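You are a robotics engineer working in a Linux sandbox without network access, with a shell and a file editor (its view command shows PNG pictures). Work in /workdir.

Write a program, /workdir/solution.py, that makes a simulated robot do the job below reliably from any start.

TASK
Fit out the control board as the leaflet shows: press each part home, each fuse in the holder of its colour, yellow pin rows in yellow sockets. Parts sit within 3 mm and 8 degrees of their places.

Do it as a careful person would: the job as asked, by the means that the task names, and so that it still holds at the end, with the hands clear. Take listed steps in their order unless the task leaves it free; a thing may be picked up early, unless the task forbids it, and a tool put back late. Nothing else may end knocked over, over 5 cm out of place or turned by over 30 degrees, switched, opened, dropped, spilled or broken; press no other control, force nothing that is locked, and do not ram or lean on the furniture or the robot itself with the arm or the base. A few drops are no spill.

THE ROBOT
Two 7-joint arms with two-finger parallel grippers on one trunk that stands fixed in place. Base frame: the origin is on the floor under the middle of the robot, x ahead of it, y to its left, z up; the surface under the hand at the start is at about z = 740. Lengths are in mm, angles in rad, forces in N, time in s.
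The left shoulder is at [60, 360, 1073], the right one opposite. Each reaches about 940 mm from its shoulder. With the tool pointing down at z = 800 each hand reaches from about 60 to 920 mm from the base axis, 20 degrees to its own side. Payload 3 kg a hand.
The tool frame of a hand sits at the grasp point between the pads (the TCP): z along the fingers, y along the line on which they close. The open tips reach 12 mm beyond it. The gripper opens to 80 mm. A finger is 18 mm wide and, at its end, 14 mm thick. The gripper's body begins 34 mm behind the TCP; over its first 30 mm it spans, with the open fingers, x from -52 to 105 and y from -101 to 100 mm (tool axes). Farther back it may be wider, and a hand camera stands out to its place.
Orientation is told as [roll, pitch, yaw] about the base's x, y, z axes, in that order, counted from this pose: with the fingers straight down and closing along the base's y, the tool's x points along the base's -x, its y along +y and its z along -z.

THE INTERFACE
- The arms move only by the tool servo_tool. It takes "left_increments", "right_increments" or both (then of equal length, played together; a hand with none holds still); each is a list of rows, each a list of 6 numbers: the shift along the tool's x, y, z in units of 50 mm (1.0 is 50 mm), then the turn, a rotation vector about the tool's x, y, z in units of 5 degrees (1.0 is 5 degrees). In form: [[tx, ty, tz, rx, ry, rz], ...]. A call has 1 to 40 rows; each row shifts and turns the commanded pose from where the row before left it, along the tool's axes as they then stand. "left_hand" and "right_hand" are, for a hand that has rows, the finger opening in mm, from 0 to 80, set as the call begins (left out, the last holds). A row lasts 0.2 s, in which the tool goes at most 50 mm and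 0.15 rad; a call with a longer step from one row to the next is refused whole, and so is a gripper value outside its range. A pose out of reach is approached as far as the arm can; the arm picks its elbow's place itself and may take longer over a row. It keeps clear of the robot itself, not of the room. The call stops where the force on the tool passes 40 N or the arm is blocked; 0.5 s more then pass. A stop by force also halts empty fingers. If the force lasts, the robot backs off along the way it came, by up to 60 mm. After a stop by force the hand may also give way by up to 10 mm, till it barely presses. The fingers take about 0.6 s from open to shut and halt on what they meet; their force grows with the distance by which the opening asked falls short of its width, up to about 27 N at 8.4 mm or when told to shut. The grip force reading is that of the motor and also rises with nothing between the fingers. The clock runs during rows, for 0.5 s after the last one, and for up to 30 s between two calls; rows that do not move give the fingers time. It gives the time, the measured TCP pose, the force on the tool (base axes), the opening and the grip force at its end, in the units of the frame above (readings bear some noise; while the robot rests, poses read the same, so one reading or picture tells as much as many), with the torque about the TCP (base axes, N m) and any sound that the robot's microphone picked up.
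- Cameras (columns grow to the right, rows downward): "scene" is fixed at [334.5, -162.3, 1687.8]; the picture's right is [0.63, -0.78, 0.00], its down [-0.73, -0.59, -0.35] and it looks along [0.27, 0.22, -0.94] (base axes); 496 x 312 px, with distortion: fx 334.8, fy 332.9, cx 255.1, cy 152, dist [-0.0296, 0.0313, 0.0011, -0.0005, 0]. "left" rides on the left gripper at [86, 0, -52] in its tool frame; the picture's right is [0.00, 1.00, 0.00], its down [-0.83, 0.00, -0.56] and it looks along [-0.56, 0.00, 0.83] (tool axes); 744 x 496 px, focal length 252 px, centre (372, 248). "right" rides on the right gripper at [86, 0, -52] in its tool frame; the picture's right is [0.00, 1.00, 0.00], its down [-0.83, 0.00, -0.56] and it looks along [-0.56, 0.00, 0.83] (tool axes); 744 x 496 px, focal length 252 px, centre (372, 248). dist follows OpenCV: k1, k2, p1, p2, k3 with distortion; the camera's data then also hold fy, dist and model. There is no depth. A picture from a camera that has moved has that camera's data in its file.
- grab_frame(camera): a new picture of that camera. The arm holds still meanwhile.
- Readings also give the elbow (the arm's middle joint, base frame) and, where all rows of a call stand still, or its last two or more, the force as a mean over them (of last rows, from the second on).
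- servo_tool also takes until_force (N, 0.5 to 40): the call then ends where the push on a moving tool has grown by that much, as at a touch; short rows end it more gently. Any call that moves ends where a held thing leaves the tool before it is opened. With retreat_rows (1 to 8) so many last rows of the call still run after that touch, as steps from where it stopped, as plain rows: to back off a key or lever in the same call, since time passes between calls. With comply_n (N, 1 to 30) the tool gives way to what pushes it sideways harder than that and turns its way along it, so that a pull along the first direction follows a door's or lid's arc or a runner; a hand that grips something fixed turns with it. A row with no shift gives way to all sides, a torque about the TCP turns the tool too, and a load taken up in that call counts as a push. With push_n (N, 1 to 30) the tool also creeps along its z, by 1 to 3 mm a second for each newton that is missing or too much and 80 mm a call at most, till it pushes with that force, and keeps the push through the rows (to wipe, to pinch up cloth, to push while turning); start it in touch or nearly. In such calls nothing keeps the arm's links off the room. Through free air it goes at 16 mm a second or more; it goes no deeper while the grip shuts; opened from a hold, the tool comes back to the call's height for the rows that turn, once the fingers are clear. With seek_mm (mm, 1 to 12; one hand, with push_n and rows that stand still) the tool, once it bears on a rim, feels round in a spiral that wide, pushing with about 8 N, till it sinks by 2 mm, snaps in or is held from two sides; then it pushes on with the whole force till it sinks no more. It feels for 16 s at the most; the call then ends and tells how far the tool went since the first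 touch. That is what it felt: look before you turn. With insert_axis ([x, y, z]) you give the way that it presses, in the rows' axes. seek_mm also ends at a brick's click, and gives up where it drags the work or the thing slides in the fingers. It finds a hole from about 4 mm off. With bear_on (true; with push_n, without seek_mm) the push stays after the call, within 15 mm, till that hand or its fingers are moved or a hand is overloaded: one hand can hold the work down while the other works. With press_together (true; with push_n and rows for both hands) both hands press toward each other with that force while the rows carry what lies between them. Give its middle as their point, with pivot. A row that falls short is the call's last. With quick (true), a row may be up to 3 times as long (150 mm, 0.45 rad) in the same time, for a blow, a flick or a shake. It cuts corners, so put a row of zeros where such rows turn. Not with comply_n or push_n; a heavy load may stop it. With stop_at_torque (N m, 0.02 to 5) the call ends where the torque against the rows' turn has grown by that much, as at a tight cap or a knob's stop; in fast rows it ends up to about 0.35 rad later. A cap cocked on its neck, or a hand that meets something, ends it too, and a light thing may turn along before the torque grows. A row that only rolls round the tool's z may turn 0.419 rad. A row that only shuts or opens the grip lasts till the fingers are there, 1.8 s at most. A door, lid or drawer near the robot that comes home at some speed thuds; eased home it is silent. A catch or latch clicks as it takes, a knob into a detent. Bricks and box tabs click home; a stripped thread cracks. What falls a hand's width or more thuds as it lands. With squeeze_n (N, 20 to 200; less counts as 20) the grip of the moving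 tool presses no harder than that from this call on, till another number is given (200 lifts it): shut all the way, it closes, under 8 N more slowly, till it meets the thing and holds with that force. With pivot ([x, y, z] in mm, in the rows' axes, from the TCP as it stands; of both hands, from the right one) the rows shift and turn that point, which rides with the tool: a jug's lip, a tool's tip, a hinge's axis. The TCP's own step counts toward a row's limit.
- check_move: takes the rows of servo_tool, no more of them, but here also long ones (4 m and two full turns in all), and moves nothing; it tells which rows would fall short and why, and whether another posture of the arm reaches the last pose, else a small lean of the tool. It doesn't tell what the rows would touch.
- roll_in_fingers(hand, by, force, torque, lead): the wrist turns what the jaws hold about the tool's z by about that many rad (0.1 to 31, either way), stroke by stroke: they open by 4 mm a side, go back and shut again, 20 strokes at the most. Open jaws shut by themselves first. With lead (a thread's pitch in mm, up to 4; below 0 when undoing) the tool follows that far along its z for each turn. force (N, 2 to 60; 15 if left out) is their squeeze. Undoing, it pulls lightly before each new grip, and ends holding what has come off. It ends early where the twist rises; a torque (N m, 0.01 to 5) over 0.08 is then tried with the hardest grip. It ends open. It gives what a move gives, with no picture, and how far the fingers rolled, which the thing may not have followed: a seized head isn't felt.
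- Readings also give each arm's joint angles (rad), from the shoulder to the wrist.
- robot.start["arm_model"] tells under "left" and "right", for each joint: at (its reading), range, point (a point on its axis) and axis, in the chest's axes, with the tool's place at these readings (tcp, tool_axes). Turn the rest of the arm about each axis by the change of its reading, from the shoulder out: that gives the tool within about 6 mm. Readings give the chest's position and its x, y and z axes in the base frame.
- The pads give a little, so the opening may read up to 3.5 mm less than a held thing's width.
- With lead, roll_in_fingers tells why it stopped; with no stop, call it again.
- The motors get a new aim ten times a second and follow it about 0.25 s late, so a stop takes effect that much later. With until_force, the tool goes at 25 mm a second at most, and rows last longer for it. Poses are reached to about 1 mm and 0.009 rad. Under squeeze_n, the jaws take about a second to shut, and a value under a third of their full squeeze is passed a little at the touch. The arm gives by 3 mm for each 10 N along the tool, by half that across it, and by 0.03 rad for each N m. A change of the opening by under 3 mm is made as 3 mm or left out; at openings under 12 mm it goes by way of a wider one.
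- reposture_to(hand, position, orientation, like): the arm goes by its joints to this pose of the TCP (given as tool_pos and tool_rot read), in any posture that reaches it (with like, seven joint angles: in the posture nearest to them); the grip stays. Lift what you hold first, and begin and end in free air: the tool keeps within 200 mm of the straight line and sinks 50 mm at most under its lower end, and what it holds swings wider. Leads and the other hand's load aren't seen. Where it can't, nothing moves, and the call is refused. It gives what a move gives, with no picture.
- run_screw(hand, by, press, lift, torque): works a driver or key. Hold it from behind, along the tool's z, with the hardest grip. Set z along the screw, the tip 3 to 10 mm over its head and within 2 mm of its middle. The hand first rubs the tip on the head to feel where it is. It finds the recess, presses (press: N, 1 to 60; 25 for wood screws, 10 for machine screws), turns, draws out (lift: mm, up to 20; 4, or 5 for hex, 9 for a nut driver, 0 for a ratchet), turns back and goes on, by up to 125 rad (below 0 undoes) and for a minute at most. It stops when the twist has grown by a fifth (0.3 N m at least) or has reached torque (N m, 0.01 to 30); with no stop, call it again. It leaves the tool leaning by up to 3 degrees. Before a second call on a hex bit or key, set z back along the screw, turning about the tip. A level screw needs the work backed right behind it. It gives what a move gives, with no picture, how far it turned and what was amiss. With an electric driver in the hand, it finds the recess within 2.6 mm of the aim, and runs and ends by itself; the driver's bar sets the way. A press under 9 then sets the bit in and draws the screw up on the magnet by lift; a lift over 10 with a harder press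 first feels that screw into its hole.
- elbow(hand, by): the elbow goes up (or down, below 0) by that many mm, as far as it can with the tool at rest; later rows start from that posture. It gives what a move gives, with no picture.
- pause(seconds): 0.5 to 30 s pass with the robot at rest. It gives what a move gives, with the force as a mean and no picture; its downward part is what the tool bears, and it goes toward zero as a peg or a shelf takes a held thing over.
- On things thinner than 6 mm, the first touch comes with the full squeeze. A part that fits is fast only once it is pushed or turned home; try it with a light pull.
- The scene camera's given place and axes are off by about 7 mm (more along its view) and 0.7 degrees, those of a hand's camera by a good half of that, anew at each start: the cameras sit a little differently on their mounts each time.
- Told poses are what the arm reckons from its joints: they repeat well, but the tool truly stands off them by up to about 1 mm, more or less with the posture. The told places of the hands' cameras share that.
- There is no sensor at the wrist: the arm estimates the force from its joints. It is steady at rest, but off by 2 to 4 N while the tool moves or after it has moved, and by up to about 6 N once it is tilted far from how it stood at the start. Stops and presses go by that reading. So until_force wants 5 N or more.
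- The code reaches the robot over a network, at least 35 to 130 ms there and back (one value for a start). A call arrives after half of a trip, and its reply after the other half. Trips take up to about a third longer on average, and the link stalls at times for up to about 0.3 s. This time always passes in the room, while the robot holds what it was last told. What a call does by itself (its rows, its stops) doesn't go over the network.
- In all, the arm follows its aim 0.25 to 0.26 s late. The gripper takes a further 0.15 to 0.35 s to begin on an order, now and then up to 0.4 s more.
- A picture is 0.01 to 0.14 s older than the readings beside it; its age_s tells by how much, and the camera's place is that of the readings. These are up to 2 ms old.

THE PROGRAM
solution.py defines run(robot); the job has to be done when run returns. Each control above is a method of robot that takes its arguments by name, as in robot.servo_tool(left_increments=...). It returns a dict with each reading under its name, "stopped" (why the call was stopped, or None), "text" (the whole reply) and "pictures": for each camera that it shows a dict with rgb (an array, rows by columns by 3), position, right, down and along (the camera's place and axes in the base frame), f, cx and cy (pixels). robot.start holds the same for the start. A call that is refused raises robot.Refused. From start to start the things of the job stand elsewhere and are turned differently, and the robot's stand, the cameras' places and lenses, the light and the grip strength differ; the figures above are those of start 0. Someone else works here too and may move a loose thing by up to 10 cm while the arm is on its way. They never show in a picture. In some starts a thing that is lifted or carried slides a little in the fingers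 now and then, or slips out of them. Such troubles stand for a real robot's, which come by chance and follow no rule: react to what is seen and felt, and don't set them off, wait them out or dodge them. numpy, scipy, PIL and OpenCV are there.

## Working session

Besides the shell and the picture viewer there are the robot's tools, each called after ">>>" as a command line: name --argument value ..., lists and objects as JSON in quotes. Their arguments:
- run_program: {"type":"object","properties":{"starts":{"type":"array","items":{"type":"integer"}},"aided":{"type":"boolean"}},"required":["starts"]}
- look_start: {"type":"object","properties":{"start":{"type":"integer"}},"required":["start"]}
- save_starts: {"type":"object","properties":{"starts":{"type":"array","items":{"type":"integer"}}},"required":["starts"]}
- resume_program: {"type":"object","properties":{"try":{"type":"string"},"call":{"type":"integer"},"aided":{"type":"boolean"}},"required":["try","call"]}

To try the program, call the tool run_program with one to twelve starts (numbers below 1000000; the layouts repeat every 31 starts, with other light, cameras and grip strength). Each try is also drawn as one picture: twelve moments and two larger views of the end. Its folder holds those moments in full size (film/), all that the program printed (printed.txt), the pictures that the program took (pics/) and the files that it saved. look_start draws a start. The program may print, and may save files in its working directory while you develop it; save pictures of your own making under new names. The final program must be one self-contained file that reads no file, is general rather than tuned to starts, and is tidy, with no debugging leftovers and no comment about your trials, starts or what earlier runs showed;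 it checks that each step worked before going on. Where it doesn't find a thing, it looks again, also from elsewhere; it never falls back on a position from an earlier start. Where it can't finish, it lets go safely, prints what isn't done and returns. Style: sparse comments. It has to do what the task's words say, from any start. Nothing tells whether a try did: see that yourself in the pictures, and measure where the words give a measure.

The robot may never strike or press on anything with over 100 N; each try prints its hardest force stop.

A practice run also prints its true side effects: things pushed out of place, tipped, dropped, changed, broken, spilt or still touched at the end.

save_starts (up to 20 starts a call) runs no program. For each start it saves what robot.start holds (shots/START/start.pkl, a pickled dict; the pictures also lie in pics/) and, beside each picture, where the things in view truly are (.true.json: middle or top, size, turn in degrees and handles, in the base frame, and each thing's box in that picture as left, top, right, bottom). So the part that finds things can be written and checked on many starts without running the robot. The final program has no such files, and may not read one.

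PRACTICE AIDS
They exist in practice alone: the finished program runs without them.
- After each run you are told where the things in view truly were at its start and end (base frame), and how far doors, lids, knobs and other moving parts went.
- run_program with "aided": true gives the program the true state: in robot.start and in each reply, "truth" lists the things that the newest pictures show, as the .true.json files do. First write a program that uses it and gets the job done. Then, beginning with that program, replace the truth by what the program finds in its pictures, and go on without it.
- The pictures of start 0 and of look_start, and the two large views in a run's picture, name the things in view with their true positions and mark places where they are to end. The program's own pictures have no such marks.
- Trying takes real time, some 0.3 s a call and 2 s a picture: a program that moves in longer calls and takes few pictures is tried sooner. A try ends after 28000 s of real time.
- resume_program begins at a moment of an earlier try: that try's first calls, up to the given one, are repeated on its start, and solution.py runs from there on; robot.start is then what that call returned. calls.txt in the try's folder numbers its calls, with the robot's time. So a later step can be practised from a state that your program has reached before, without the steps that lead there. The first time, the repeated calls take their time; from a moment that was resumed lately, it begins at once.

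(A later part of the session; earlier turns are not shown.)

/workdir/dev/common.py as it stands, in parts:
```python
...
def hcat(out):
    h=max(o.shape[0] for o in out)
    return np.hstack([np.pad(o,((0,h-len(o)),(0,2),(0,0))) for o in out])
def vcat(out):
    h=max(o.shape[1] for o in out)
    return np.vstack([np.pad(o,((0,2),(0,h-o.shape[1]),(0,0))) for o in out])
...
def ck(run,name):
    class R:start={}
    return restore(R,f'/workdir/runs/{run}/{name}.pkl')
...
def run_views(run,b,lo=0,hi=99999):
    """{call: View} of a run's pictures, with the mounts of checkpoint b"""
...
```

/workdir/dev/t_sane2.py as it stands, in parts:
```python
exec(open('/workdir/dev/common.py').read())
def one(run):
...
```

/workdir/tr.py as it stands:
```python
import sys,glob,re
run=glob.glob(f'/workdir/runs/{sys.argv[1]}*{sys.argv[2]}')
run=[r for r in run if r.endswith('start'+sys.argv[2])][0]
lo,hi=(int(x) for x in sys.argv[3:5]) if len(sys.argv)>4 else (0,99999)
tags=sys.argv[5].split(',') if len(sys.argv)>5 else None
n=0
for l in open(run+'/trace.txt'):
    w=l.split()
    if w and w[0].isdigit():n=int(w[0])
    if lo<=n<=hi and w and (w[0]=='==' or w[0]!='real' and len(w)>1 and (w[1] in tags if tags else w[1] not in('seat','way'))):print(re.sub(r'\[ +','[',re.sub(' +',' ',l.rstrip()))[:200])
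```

View /workdir/v/a.png

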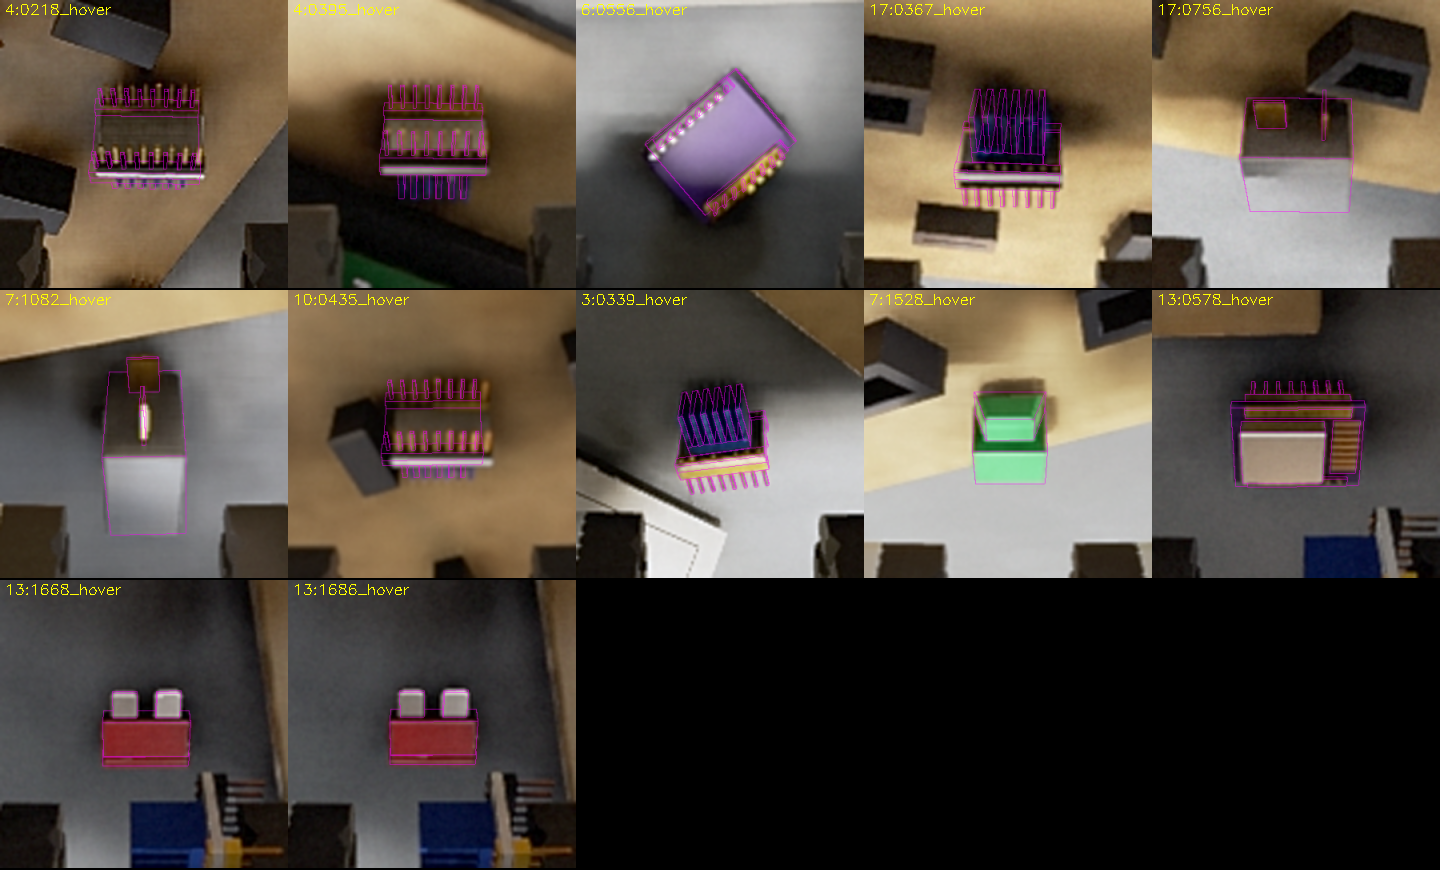

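```bash
cd /workdir; python3 tr.py 039 13 190 610 | cut -c1-175 | grep -v ' seat$\| before \| after ' | head -110
```

```text
198 inspect [593. -161. 760.] relay 1.08 1000.0 | true [0.5 -0.2 1.5] 0.0
surveyed 198 12
198 route 0 driver 14.04 left [626. 211. 761.] 106.08 True
203 hover [0.4 0.07 -0.01] 0.36 True | true [-0.2 0.7 -0.7] 3.0
205 down [0.14 0.1 0.05 -0.29 -0.4 0.35] 2.5 [-2.7 -0.2 0.7]
206 grip 19.8 20.32 37.8 False
215 gauge left [0.41 -0.25 -0.42] [-1.11 2.15 -0.68] 0.13 1000.0 | true [0.7 -0. 0.3] -2.6
223 spot [0.26 0.34 -0.28] grasp [-0. 0. 21.86] [0. 0. -1.] 13.86 5.0 6.9 | true [1. 0.2 0.5] 0.8
226 taken [-0.02 -0.12 -0.42 0.12 -0.2 -0.42] 13.0 [0.9 1.7 0.3] [-1.4 3.1 -0.3]
236 gauge right [-1.52 0.35 0.45] [-0.77 -0.14 0.1 ] 1.67 1000.0 | true [0.4 0.5 0.2] -0.1
243 check [-0.16 -0.09 0.2 ] [0.86 -0.11 0.53] -1.0 [1.59 0.12 22.74] | true [-0.6 -0.6 1.3] -0.8
243 board [0.01 -0.12 0.07 0.32 0.27 -0.63] [0.51]
251 push (0, 0) [0.08 0.26 9.34] [-0.03 0.76 5.44] [-0.32 -0.28 0.46] [2.8 2.4 25.7] True 12.8
257 board [0.22 -0.09 0.15 0.53 -0.12 -0.26] [0.56]
259 pressed 30.0 [0.46 1.06 0.18] [0.9 1.3 29.3] True
== 0 driver True False [([-0.5, 0.7, 0.3], -90.0, 0)] ck 263
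263 route 1 driver 21.4 left [755. 174. 747.] 106.08 True
269 hover [0.59 0.1 0.18] 0.98 True | true [0.1 0.3 -0.6] -0.5
271 down [-0.1 -0.02 0.07 0.48 -0.35 -0.3 ] 0.0 [-1.4 0.2 -1. ]
272 grip 19.5 20.32 38.3 False
281 gauge left [0.51 0.42 0.69] [-1.71 -0.99 -0.42] 0.71 1000.0 | true [1.3 -0.1 -0.4] 0.2
289 spot [-0.11 -0.13 -0.03] grasp [6.85 0. 22.69] [-0.26 -0. -0.97] 13.86 5.0 9.8 | true [0.1 -0.2 0.2] -1.1
292 taken [-0.29 -0.09 -0.18 -0.25 0.04 0.11] 12.8 [0.3 -0.3 0.7] [-3. 1. -0.3]
301 gauge right [-0.43 0.34 0.61] [-0.04 -0.31 -0.9 ] 1.32 1000.0 | true [0. 1. 0.2] -0.1
308 check [0.09 -0.07 -0.01] [0.26 0.72 0.16] -0.96 [6.9 -0.35 23.19] | true [-0.8 -0.2 0.7] -0.5
308 board [0.01 0.03 0.1 0.22 -0.11 -0.61] [0.57]
312 push (0, 0) [0.12 0.1 8.77] [-0.17 0.9 5.07] [-0.42 0.51 -0.71] [1.1 3.5 30.1] True 12.8
318 board [-0.02 0.2 -0.05 0.34 -0.17 -0.26] [0.8]
320 pressed 30.0 [0.02 0.54 0.21] [0.4 2.5 29.3] True
== 1 driver True False [([0.4, -0.1, 0.3], -90.0, 0)] ck 324
324 route 2 driver 54.09 left [758. 69. 750.] 106.61 False
330 hover [0.07 -0.49 0.08] 1.91 True | true [-0.3 0.1 -0.1] 0.5
332 down [0.02 -0.21 0.3 -0.26 -0.4 0.02] 0.0 [-0.9 0.1 -0.5]
333 grip 8.2 19.14 38.1 False
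339 laid [-0.27 0.45 0.11] 3.96
348 inspect [439. 58. 746.] driver 1.52 1000.0 | true [-0.4 0.3 -0.1] -1.6
348 route 2 driver 13.49 left [442. 62. 750.] 106.61 True
353 hover [0.18 0.12 -0.03] 1.51 True | true [-0.4 -0.3 0.1] -0.7
355 down [0.11 -0.36 -0.01 -0.28 0.22 0.19] 0.0 [-2.1 -0.4 0.1]
356 grip 14.7 15.33 38.1 False
363 gauge left [-1.84 -0.72 0.69] [-1.09 -3.09 -1.95] 0.3 1000.0 | true [0.7 0.2 0.7] -1.6
370 spot [-0.67 0.55 0.02] grasp [0. 0. 20.86] [0. 0. -1.] 8.8 5.0 6.49 | true [0.1 -0.1 -0.1] 1.1
373 taken [0.19 -0.19 -0.27 0. -0.47 -0.23] 8.2 [2.2 0. 0.5] [-2.5 -1.6 -0.7]
382 gauge right [-0.23 0.45 -0.25] [-1.72 2.12 -0.19] 1.18 1000.0 | true [0.1 0.4 0.3] -0.1
390 check [0.11 -0.09 0.17] [0.21 -0.15 -0.11] -1.0 [0.03 0.83 20.83] | true [-0.9 -0.9 0.6] 0.8
390 board [0.06 -0.01 0. 0.54 -0.55 -0.52] [0.51]
394 push (0, 0) [-0.13 0.01 8.79] [-0.02 0.61 4.99] [-0.23 0.39 0.28] [0.6 0.1 28.7] True 8.2
400 board [0.09 -0.01 -0.06 0.56 -0.22 -0.33] [0.51]
402 pressed 30.0 [-0.01 -0.07 0.62] [1.9 1.8 29.8] True
== 2 driver True False [([0.5, 1.2, 0.3], -90.0, 0)] ck 406
406 route 3 driver 57.25 left [735. 145. 747.] 106.08 False
412 hover [0.41 0.37 0.08] 1.02 True | true [0.1 -0.1 -0.3] -0.7
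414 down [-0.25 -0.21 -0.05 0.11 0.12 -0.14] 0.0 [-1.4 -1.4 -0.9]
415 grip 21.0 24.82 3.0 True
421 laid [0.49 1.36 -0.73] 2.79
431 inspect [439. 57. 746.] None 0 None
445 inspect [480. -6. 746.] None 0 None
453 inspect [492. 96. 751.] None 0 None
461 inspect [545. -5. 771.] None 0 None
469 inspect [561. 92. 760.] None 0 None
477 inspect [498. 168. 757.] None 0 None
485 inspect [639. 84. 760.] None 0 None
493 inspect [563. 164. 760.] None 0 None
500 inspect [739. 75. 746.] None 0 None
508 inspect [618. -10. 772.] driver 0.61 1000.0 | true [1.3 -0.4 -0.3] -0.7
508 route 3 driver 11.42 right [636. -9. 780.] 0.68 True
515 hover [0.07 -1.8 -0.4 ] 0.4 True | true [1.9 -0.5 0.9] -1.1
517 down [-0.03 -0.14 -0.19 -0.42 0.11 0.24] 0.0 [0.5 0.1 -1.3]
518 grip 13.1 20.32 38.2 False
519 !! servo_tool None ['heard: pop']
527 gauge right [-0.99 0.26 1.26] [0.5 -0.22 -0.01] 1.65 1000.0 | true [0.5 0.4 1. ] -0.7
535 check [0.02 -0.01 0.04] [-0. 0.32 0.03] -1.0 [0.53 0.37 16.98] | true [0.3 -0.4 1.1] -0.3
535 board [4.24 -0.59 -2.86 0.46 9.72 4.31] [0.11, 0.02, 0.33]
543 gauge right [0.11 0.1 -0.19] [-0.33 0.06 0.18] 1.88 1000.0 | true [0.6 0.5 0.9] -0.2
551 check [0.16 -0.13 0.11] [0.22 0.59 -0.44] -1.0 [0.43 0.4 16.8 ] | true [0.4 -0.1 0.7] -0.6
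551 board [0.22 -0.06 0.28 -0.56 -0.45 1.57] [0.12]
560 push (0, 0) [-1.12 0.15 12.22] [-0.24 -0.46 10.93] [-0.34 -0.74 6.03] [0.6 2.6 29.2] True 13.1
566 board [4.01 -0.47 -0.11 0.59 -0.61 4.46] [-0.04, 0.28]
568 pressed 30.0 [0.09 0.57 0.51] [3.5 0.6 30.3] True
== 3 driver True False [([-1.7, 0.2, 7.3], -93.0, 4)] ck 572
572 route 4 radio 9.38 left [742. 226. 746.] 0.0 True
578 hover [0.68 0.1 0.28] 1.15 True | true [-0.8 0.2 -0.5] -1.5
581 down [0.05 -0.24 0.22 -0.17 0.65 -9.17] 0.0 [-2.4 2.3 3.1]
581 grip 35.5 25.41 0.9 False
583 TROUBLE the radio is not to be had at [742. 226. 746.]
592 inspect [742. 226. 746.] radio 0.91 1000.0 | true [0.7 0.1 0.2] -1.9
592 route 4 radio 14.18 left [743. 226. 748.] 1.86 True
597 hover [0.15 0.33 0.16] 1.34 True | true [0.7 -0.2 -0.4] -1.8
600 down [0.05 -0.3 0.19 -1.69 -0.1 -4.02] 0.0 [-3.8 2.2 5.7]
600 grip 35.4 25.41 0.5 False
602 TROUBLE the radio is not to be had at [743. 226. 748.]
610 inspect [743. 226. 746.] None 0 None
```

```bash
cd /workdir; for s in 3 4 6 17 5 7 10 12 13 14; do python3 tr.py 039 $s | grep -E ' route .*False$| grip | laid | inspect |TROUBLE' | grep -A3 -E ' route .*False$' | cut -c1-110 | sed "s/^/$s: /" | head -28; done
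```

```text
3: 332 route 2 driver 55.72 left [854. 273. 748.] 106.08 False
3: 342 grip 0.0 19.8 20.4 False
3: 344 TROUBLE the driver is not to be had at [854. 273. 748.]
3: 353 inspect [854. 273. 747.] driver 1.17 1000.0 | true [0.5 -0.6 -0.8] -1.1
3: 353 route 2 driver 58.03 left [859. 273. 748.] 106.08 False
3: 361 grip 19.6 20.68 25.8 False
3: 368 laid [0. 0.86 -0.1 ] 3.46
3: 379 inspect [505. 9. 747.] driver 1.16 492.32 | true [0.5 -0.5 -0.9] -1.1
3: --
3: 512 route 3 driver 58.94 left [838. 33. 750.] 106.61 False
3: 520 grip 22.8 23.66 17.8 True
3: 527 laid [-0.35 0.36 0.01] 4.46
3: 536 inspect [505. 8. 747.] driver 2.2 1000.0 | true [0.2 0.6 -0.5] -1.6
3: --
3: 635 route 5 red fuse 54.65 right [834. -144. 743.] 90.0 False
3: 644 grip 11.4 13.41 25.9 False
3: 650 laid [-0.58 -0.44 -0.28] 1.59
3: 660 inspect [504. 8. 747.] red fuse 2.96 564.58 | true [0.2 0.5 -2. ] -3.0
4: 639 route 4 radio 56.64 left [862. 13. 747.] 180.0 False
4: 648 grip 28.8 28.51 41.0 False
4: 653 TROUBLE the radio slipped out at [683. 92. 796.]
4: 669 inspect [720. 121. 760.] radio 1.28 1000.0 | true [-0.3 -0.2 0.3] 0.0
4: --
4: 731 route 5 red fuse 60.23 right [868. -120. 742.] 90.0 False
4: 739 grip 18.0 20.91 17.5 True
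4: 746 laid [-0.63 -0.09 -0.25] 2.07
4: 757 inspect [505. 9. 746.] red fuse 2.11 615.02 | true [-0.1 0.6 -1.2] -3.0
6: 274 route 1 driver 52.82 left [751. 226. 747.] 106.08 False
6: 284 grip 19.4 20.89 37.9 False
6: 290 laid [0.1 0.51 0.11] 2.96
6: 299 inspect [455. 9. 746.] driver 2.11 1000.0 | true [0.3 0. 0.3] -1.1
6: --
6: 363 route 2 driver 55.86 left [808. 60. 747.] 106.08 False
6: 372 grip 12.8 21.66 38.1 False
6: 378 laid [-0.04 -0.22 -0.5 ] 4.08
6: 388 inspect [454. 9. 746.] driver 1.52 1000.0 | true [0.4 0.5 0.4] -1.1
6: --
6: 449 route 3 driver 56.76 left [675. 197. 747.] 106.08 False
6: 451 route 3 driver 62.44 right [675. 197. 747.] 106.08 False
6: 459 grip 27.1 28.47 18.9 True
6: 464 laid [-0.33 0.48 -0.6 ] 4.28
6: 475 inspect [454. 9. 746.] None 0 None
6: --
6: 552 route 4 radio 51.74 right [812. -100. 746.] 180.0 False
6: 556 TROUBLE the radio is not to be had at [812. -100. 746.]
6: 564 inspect [812. -100. 746.] radio 0.7 1000.0 | true [-0.7 0.2 0.2] 0.0
6: 564 route 4 radio 53.06 right [813. -99. 746.] 180.0 False
6: 572 grip 24.8 28.84 38.3 False
6: 580 laid [-0.18 -0.09 1.03] 1.5
6: 591 inspect [454. 9. 746.] radio 0.92 1000.0 | true [-0.9 0.3 -0.5] 0.0
6: --
6: 1073 route 11 plug 49.67 right [723. -373. 746.] 88.05 False
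6: 1082 grip 22.2 25.1 38.1 False
6: 1088 laid [0.6 0.05 -0.1 ] 2.35
6: 1099 inspect [454. 10. 746.] plug 1.6 525.69 | true [-0.3 -1.1 -0.1] 1.9
17: 476 route 3 driver 55.23 left [850. 189. 747.] 106.08 False
17: 486 grip 12.7 19.7 39.1 False
17: 493 laid [0.44 -0.22 -0.22] 2.96
17: 504 inspect [505. 8. 746.] driver 1.83 1000.0 | true [0.2 -0.4 -0.1] -1.1
7: 417 route 3 driver 46.88 left [866. 61. 750.] 106.61 False
7: 425 grip 14.8 15.33 31.8 False
7: 433 laid [-0.38 1.3 -0.48] 4.23
7: 443 inspect [504. 60. 747.] driver 1.62 1000.0 | true [-0.1 0.3 -0.9] -1.6
7: --
7: 501 route 4 radio 44.78 left [865. 298. 747.] 0.0 False
7: 508 grip 20.0 20.3 31.8 False
7: 514 laid [0.14 0.62 -0.22] 3.99
7: 526 inspect [504. 59. 747.] radio 1.17 1000.0 | true [0.1 0.2 0.1] 0.0
7: --
7: 566 route 5 red fuse 59.06 left [831. 224. 743.] 90.0 False
7: 574 grip 18.2 21.29 17.9 True
7: 580 laid [-0.37 -0.07 -1.09] 2.45
7: 589 inspect [504. 58. 747.] red fuse 2.97 386.58 | true [0.6 -0.4 -0.8] -3.0
7: --
7: 650 route 6 blue fuse 47.54 right [698. -218. 742.] 83.83 False
7: 659 grip 18.2 18.92 31.7 False
7: 664 laid [-0.22 -1. 4.58] 0.92
7: 673 inspect [504. 58. 747.] blue fuse 1.85 708.02 | true [0.7 0.7 -0.6] -3.0
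12: 469 route 3 driver 59.27 left [868. 112. 747.] 106.08 False
12: 477 grip 25.2 28.48 16.9 True
12: 484 laid [-0.19 -0.43 -0.63] 3.46
12: 494 inspect [505. 9. 746.] driver 1.85 1000.0 | true [0.4 -0.1 0.3] -1.1
12: --
12: 816 route 7 relay 45.95 right [693. -307. 748.] 90.0 False
12: 826 grip 22.4 22.6 28.1 False
12: 833 laid [0.81 -0.23 -0.26] 3.72
12: 844 inspect [501. 6. 746.] relay 1.39 1000.0 | true [-0.3 -0.7 0.5] 0.0
13: 324 route 2 driver 54.09 left [758. 69. 750.] 106.61 False
13: 333 grip 8.2 19.14 38.1 False
13: 339 laid [-0.27 0.45 0.11] 3.96
13: 348 inspect [439. 58. 746.] driver 1.52 1000.0 | true [-0.4 0.3 -0.1] -1.6
13: --
13: 406 route 3 driver 57.25 left [735. 145. 747.] 106.08 False
13: 415 grip 21.0 24.82 3.0 True
13: 421 laid [0.49 1.36 -0.73] 2.79
13: 431 inspect [439. 57. 746.] None 0 None
13: --
13: 1507 route 5 red fuse 51.5 left [727. -0. 742.] 90.0 False
13: 1512 TROUBLE the red fuse is not to be had at [727. -0. 742.]
13: 1527 inspect [727. -0. 746.] red fuse 0.53 1000.0 | true [-3.5 3.1 -5.2] -3.7
13: 1527 route 5 red fuse 64.98 right [733. -3. 743.] 90.73 False
13: 1537 grip 18.6 21.08 18.4 True
13: 1543 laid [0.16 -0.36 -0.98] 2.32
13: 1553 inspect [416. 17. 746.] red fuse 1.71 1000.0 | true [0.2 -0.1 -0.5] -3.0
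13: --
13: 1773 route 5 red fuse 56.83 left [468. 43. 742.] 90.0 False
13: 1781 grip 24.8 22.42 2.7 False
13: 1782 TROUBLE the red fuse slipped out at [469. 42. 788.]
13: 1797 inspect [468. 33. 746.] red fuse 1.87 324.1 | true [0. 0.3 -0.7] -3.0
13: --
13: 1844 route 5 red fuse 57.99 left [470. 37. 742.] 90.0 False
13: 1852 grip 32.5 22.33 0.1 False
13: 1854 TROUBLE the red fuse is not to be had at [470. 37. 742.]
13: 1861 inspect [470. 37. 746.] red fuse 1.55 289.88 | true [-0.3 0.6 0.3] 4.8
13: 1861 route 5 red fuse 61.25 left [470. 37. 742.] 82.16 False
14: 556 route 5 red fuse 46.91 left [745. 120. 757.] 90.0 False
14: 564 grip 18.1 18.92 35.5 False
14: 570 laid [0.03 0.73 1.11] 1.53
14: 582 inspect [455. 9. 746.] red fuse 2.7 893.95 | true [0.4 0.4 -0.6] -3.0
14: --
14: 830 route 8 display 48.99 left [781. 248. 748.] 43.51 False
14: 837 grip 36.2 36.36 35.0 False
14: 843 laid [-0.11 0.45 3.24] 4.41
14: 855 inspect [455. 9. 746.] display 4.93 452.14 | true [-0.1 -0.1 -0.9] -1.5
```

```bash
cd /workdir; export OMP_NUM_THREADS=1; python3 tr.py 039 6 449 520 | cut -c1-150 | head -12; grep -E '^## |left_gripper_width|left_grasp_force|left_contact' runs/039_start13/log.txt | awk '/^## 414 /,/^## 436 /' | cut -c1-140 | paste -sd' ' | sed 's/## /\n/g' | sed 's/left_//g' | cut -c1-230; cat > /tmp/t.py <<'EOF'
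exec(open('/workdir/dev/common.py').read())
ims=[]
for run,c,lo,hi in (('039_start13',406,405,440),('039_start6',449,450,500)):
    b=ck(run,f'ck{c}');V=run_views(run,b,lo,hi);row=[]
    for n,v in list(V.items())[:5]:
        im=np.ascontiguousarray((255*(v.image[190:440,230:520,::-1].clip(0,255)/255)**.7).astype('u1'));cv2.putText(im,str(n),(4,14),0,.5,(0,255,255),1);row.append(im)
    ims.append(hcat(row))
cv2.imwrite('/workdir/v/a.png',vcat(ims))
EOF
python3 /tmp/t.py
```

```text
449 after 1.43 | true [-0.3 -0.1 0.2] 0.0
== 2 driver True False [([0.1, -0.0, 0.3], -90.0, 0)] ck 449
449 route 3 driver 56.76 left [675. 197. 747.] 106.08 False
451 no pick the left hand finds no way to [674. 197. 787.]
451 route 3 driver 62.44 right [675. 197. 747.] 106.08 False
456 hover [0.3 0.19 0.12] 2.18 True | true [0.3 -0.3 0. ] -1.3
458 down [0.03 -0.1 -0.18 0.01 -0.75 2.21] 2.5 [-1.2 -0.6 -0.7]
459 grip 27.1 28.47 18.9 True
464 laid [-0.33 0.48 -0.6 ] 4.28
475 inspect [454. 9. 746.] None 0 None
490 inspect [456. -49. 746.] driver 1.33 1000.0 | true [0.1 0.2 -0.1] -1.1
490 route 3 driver 13.89 left [450. -51. 747.] 106.08 True

414 servo_tool {'increments': ([-0.01, 0.22, 26.19, 0.09, 0.11, 0.02], 1), 'until_force': 6.0} contact_force: [-1.4, -1.4, -0.9] gripper_width: 35.2 grasp_force: 0.0 
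415 servo_tool {'increments': ([0.0, 0.0, 0.0, 0.0, 0.0, 0.0], 1), 'squeeze_n': 20, 'hand': 19.28} contact_force: [-2.0, 0.4, -0.6] gripper_width: 21.0 grasp_force: 3.0 
416 servo_tool {'increments': ([-0.25, -0.17, -45.02, -0.17, -0.14, -0.04], 2)} contact_force: [-0.2, 2.0, -1.1] gripper_width: 21.0 grasp_force: 2.3 
417 reposture_to {'hand': 'left', 'position': [675.65, 231.11, 837.46], 'orientation': [0.0, -0.01, -0.22], 'like': [-0.45, 0.72, 0.71, 1 contact_force: [-2.7, -1.5, -0.2] gripper_width: 21.0 grasp_force: 2.3 
418 reposture_to {'hand': 'left', 'position': [608.83, 160.84, 816.06], 'orientation': [0.01, -0.0, -0.46], 'like': [-0.39, 0.69, 0.74, 2 contact_force: [-2.1, -1.2, -0.7] gripper_width: 21.0 grasp_force: 2.6 
419 reposture_to {'hand': 'left', 'position': [529.44, 101.7, 800.61], 'orientation': [0.01, 0.0, -0.7], 'like': [-0.36, 0.67, 0.81, 2.19 contact_force: [-1.2, 1.1, -1.3] gripper_width: 21.0 grasp_force: 2.4 
420 reposture_to {'hand': 'left', 'position': [439.11, 57.84, 790.03], 'orientation': [0.0, 0.0, -0.96], 'like': [-0.32, 0.65, 0.88, 2.35 contact_force: [0.1, -2.1, -2.3] gripper_width: 21.0 grasp_force: 2.7 
421 servo_tool {'increments': ([-0.26, -0.2, 39.17, -0.11, 0.23, -0.16], 2), 'until_force': 6.0} contact_force: [-0.8, -0.2, 0.0] gripper_width: 21.0 grasp_force: 10.3 
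422 servo_tool {'increments': ([0.0, 0.0, 0.0, 0.0, 0.0, 0.0], 1), 'squeeze_n': 200, 'hand': 30.0} contact_force: [-1.6, 1.6, -0.9] gripper_width: 30.1 grasp_force: 0.0 
423 servo_tool {'increments': ([-0.14, 0.24, -41.92, -0.19, 0.12, -0.05], 2)} contact_force: [-1.3, -0.5, -0.8] gripper_width: 30.1 grasp_force: 0.1 
424 servo_tool {'increments': ([0.0, 0.0, 0.0, 0.0, 0.0, 0.0], 1), 'squeeze_n': 200, 'hand': 80.0} contact_force: [-1.7, -0.8, -0.5] gripper_width: 80.0 grasp_force: 0.2 
425 reposture_to {'hand': 'left', 'position': [441.0, 32.66, 788.25], 'orientation': [0.0, 0.14, -1.66], 'like': [-0.27, 0.76, 0.95, 2.23 contact_force: [-1.8, -0.3, -0.4] gripper_width: 80.0 grasp_force: 0.1 
426 pause {'seconds': 0.5} contact_force: [-0.7, 0.5, -1.3] gripper_width: 80.0 grasp_force: 0.0 
427 grab_frame {'camera': 'left'} 
428 reposture_to {'hand': 'left', 'position': [463.68, 59.6, 838.25], 'orientation': [0.0, 0.14, -0.08], 'like': [0.13, 0.36, 0.47, 2.3,  contact_force: [-1.5, -1.6, -2.4] gripper_width: 80.0 grasp_force: 0.1 
429 reposture_to {'hand': 'left', 'position': [463.68, 59.6, 788.25], 'orientation': [0.0, 0.14, -0.08], 'like': [0.17, 0.49, 0.42, 2.28, contact_force: [-1.7, -0.8, -0.4] gripper_width: 80.0 grasp_force: 0.1 
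430 pause {'seconds': 0.5} contact_force: [-1.7, -0.8, -0.4] gripper_width: 80.0 grasp_force: 0.0 
431 grab_frame {'camera': 'left'} 
432 servo_tool {'increments': ([0.0, 0.0, 0.0, 0.0, 0.0, 0.0], 1), 'squeeze_n': 200, 'hand': 0.0} contact_force: [-1.7, -0.8, -0.4] gripper_width: 16.2 grasp_force: 38.2 
433 reposture_to {'hand': 'left', 'position': [453.35, 50.91, 869.09], 'orientation': [0.0, 0.38, -0.7], 'like': [0.14, 0.42, 0.55, 2.09, contact_force: [-2.4, -0.5, -2.4] gripper_width: 15.4 grasp_force: 37.8 
434 pause {'seconds': 0.5} contact_force: [-2.5, -0.6, -2.1] gripper_width: 15.2 grasp_force: 38.0 
435 grab_frame {'camera': 'left'} 
436 reposture_to {'hand': 'left', 'position': [447.84, 70.59, 869.09], 'orientation': [0.0, 0.38, 0.7], 'like': [0.35, 0.23, 0.21, 2.35, 
```

View /workdir/v/a.png

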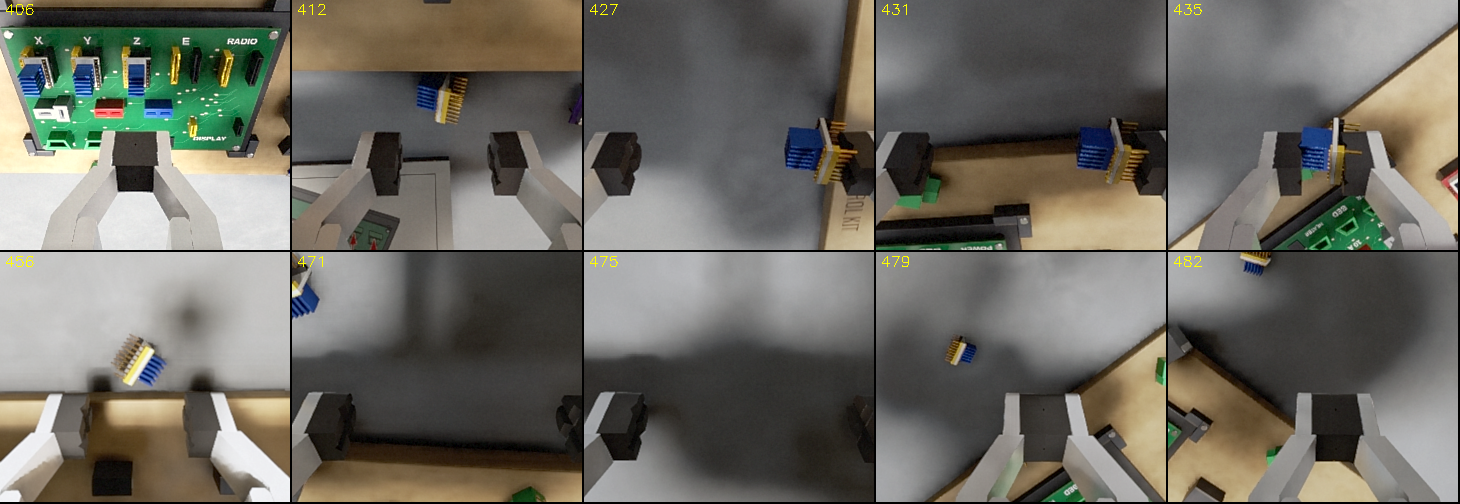

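```bash
cd /workdir; grep '^==' runs/039_start4/trace.txt | cut -c1-90; python3 tr.py 039 4 755 1130 | cut -c1-165 | grep -v ' seat$\| before \| after \| down \| hover ' | head -90
```

```text
== 0 driver True False [([0.5, 0.6, 0.2], -90.0, 0)] ck 377
== 1 driver True False [([0.3, 0.6, 0.2], -89.0, 0)] ck 489
== 2 driver True False [([-0.6, 0.9, 0.2], -90.0, 0)] ck 575
== 3 driver True False [([-0.8, 0.7, 0.2], -90.0, 0)] ck 639
== 4 radio True False [([-0.8, 0.5, 0.4], -90.0, 0)] ck 731
== 5 red fuse True False [([-0.7, 0.5, 0.8], 90.0, 0)] ck 976
== 6 blue fuse True False [([0.4, 0.9, 5.8], -88.0, 3)] ck 1055
== 7 relay True False [([-0.7, 1.3, 2.6], -87.0, 3)] ck 1156
== 8 display True False [([-0.3, 1.3, 7.7], -88.0, 3)] ck 1209
== 9 plug True False [([0.5, 0.8, 1.6], -87.0, 3)] ck 1294
== 10 plug True False [([0.6, 0.9, 3.6], -87.0, 3)] ck 1383
== 11 plug True False [([-0.2, 1.0, 4.6], -87.0, 3)] ck 1451
757 inspect [505. 9. 746.] red fuse 2.11 615.02 | true [-0.1 0.6 -1.2] -3.0
757 route 5 red fuse 19.6 right [504. 9. 742.] 90.0 True
766 grip 17.2 18.47 41.3 False
773 gauge right [-1.2 -0.21 1.72] [1.53 -1.55 0.45] 0.33 1000.0 | true [0.4 -0.1 -0.2] -0.6
807 no meeting the left hand finds no way to [575. 126. 859.]
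841 no meeting the left hand finds no way to [540. 56. 859.]
869 no meeting the left hand finds no way to [554. 126. 859.]
904 no meeting the left hand finds no way to [500. 126. 859.]
904 TROUBLE the hands find no place to meet
906 laid [0.06 0.24 0. ] 0.92
915 inspect [505. 9. 746.] red fuse 0.68 772.85 | true [0.4 0.3 -0.2] -3.0
915 route 5 red fuse 24.65 right [504. 9. 742.] 90.0 True
924 grip 17.2 18.47 40.7 False
934 gauge right [0.37 -0.18 0.25] [1.44 -4.37 1.17] 0.27 947.47 | true [0. -0.7 -0.5] -0.3
942 spot [0.01 0.29 -0.68] grasp [0. -4.66 20.19] [0. 0.26 -0.97] 18.92 3.5 12.23 | true [0.8 0.8 -0.2] 1.5
945 taken [-0.35 -0.06 -0.03 -0.07 0.48 0.17] 18.0 [-6.1 -0.2 1.6] [1.7 -1.9 -1.5]
952 gauge left [0.35 -0.1 0.11] [1.75 -1.48 -0.65] 0.67 1000.0 | true [0.3 -0.1 0.9] 2.3
960 check [-0.06 -0.01 -0.06] [-0.11 0.84 -0.04] -0.96 [-0.45 -5.49 19.87] | true [0.3 -0.5 0.3] 2.2
960 board [0.04 -0.08 0.08 0.26 -0.43 -0.52] [0.55]
964 push (0, 0) [-0.3 -0.07 10.65] [0.69 0.01 6.37] [0.38 0.48 0.82] [1.3 1.1 28.3] True 18.0
970 board [0.07 -0.16 0.16 0.02 -0.58 -0.42] [0.43]
972 pressed 30.0 [0.42 0.25 0.88] [-0.2 -1.5 30.7] True
== 5 red fuse True False [([-0.7, 0.5, 0.8], 90.0, 0)] ck 976
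976 route 6 blue fuse 43.89 right [651. -193. 756.] 90.0 True
986 grip 18.0 18.92 41.3 False
998 gauge right [0.25 0.31 -0.02] [-1.12 -2.77 0.29] 0.48 1000.0 | true [0.4 -0.7 -0.8] 1.3
1006 spot [-0.73 -0.16 0.59] grasp [-3.07 0. 24.12] [0.5 0. -0.87] 4.6 2.5 22.67 | true [-0.3 -0.3 0.3] -0.5
1009 taken [-0.01 0.17 0.13 -0.45 -0.07 -0.21] 4.0 [-2.6 0.3 2.1] [1.3 -0.1 -1.4]
1016 gauge left [0.69 -0.49 0.43] [-0.05 -0.61 4.07] 0.64 953.93 | true [-0.3 0.6 0.8] -0.9
1023 check [0.11 -0. 0.1 ] [0.41 -0.28 -0.34] -0.87 [-2.22 1.17 25.24] | true [0.3 0.3 0.8] 1.4
1023 board [-0.09 0.27 0.2 0.63 0.01 0.03] [0.49]
1029 push (0, 0) [0.32 -0.05 9.76] [0.44 0.59 5.86] [-3.63 0.33 -0.76] [1.7 -4.4 29.7] False 4.0
1030 eased [-4.06 -0.76 -0.67] [1.1 -0.5 1.2]
1033 risen 0.0 0.0 [-0.32 0.2 0.26 0.48 0.17 -0.08]
1036 risen 0.0 -0.06 [-0.3 0.23 0.23 0.52 0.16 -0.14]
1039 risen -0.1 -0.21 [-0.39 0.2 0.58 0.56 -1.4 -0.3 ]
1042 risen 9.0 1.23 [-0.81 -0.36 0.94 0.93 -1.45 1.04]
1049 board [0.06 -0.82 2.11 1.51 -0.59 2.82] [0.33]
1051 pressed 30.0 [-0.32 -0.45 2.51] [-0.2 -3.7 26.7] True
== 6 blue fuse True False [([0.4, 0.9, 5.8], -88.0, 3)] ck 1055
1055 route 7 relay 11.44 right [609. -302. 762.] 90.0 True
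1064 grip 22.0 22.6 41.2 False
1077 gauge right [-0.66 -0.13 0.33] [2.71 0.11 2.43] 0.45 1000.0 | true [0. -0.1 -0.4] -2.2
1085 spot [-0.54 0.44 -0.07] grasp [0. 0. 29.18] [0. 0. -1.] 22.6 5.0 5.29 | true [0.5 0.2 -0.6] 1.4
1088 taken [-0.31 -0.16 -0.07 0.16 0.63 0.15] 22.2 [-4.7 -0.4 2.3] [0.4 0.2 -1.8]
1096 gauge left [0.42 -0.25 0.69] [2.43 1.99 0.52] 0.32 1000.0 | true [0.2 -0.2 0.7] -0.2
1104 check [0.64 0.24 1.08] [-1.17 1.55 0.43] -1.0 [-0.71 0.53 29.71] | true [0.5 -1.1 1.2] 1.0
1104 board [0.5 -2.44 0.31 0.19 0.38 3.77] [0.06, 0.05, 0.42]
1113 gauge left [0.4 0.39 1.32] [-1.74 0.59 0.32] 0.37 1000.0 | true [-0.5 -0.3 0.3] -0.7
1121 check [0.46 0.31 0.92] [-0.06 0.22 0.12] -1.0 [-0.42 0.43 31.04] | true [2.9 -0.9 1.6] 2.8
1121 board [0.43 -2.51 0.22 0.2 0.09 3.76] [0.06, 0.04, 0.41]
1130 gauge left [-2.27 0.08 2.39] [-0.21 -2.38 0.2 ] 0.56 1000.0 | true [-0.6 -0.2 1. ] 0.1
```

```bash
cd /workdir; ls; wc -l src/*.py
```

```text
__pycache__
build.sh
crop.py
dev
drops.py
lst.py
mk.sh
mont.py
ortho.py
paths.py
pics
pics.py
pushes.py
runs
shots
solution.py
src
src_030
src_032
src_033pre
src_035
src_039
start0
strip.py
tilts.py
tr.py
v
   108 src/00_geometry.py
    93 src/10_shapes.py
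   107 src/15_models.py
   308 src/20_vision.py
    93 src/30_boxes.py
    65 src/40_arms.py
   136 src/45_hands.py
   163 src/50_cell.py
    93 src/55_calibrate.py
   116 src/60_bench.py
   135 src/62_grasps.py
   375 src/65_parts.py
   117 src/70_finder.py
   125 src/75_routes.py
   187 src/80_handling.py
   171 src/85_seating.py
   132 src/90_job.py
  2524 total
```

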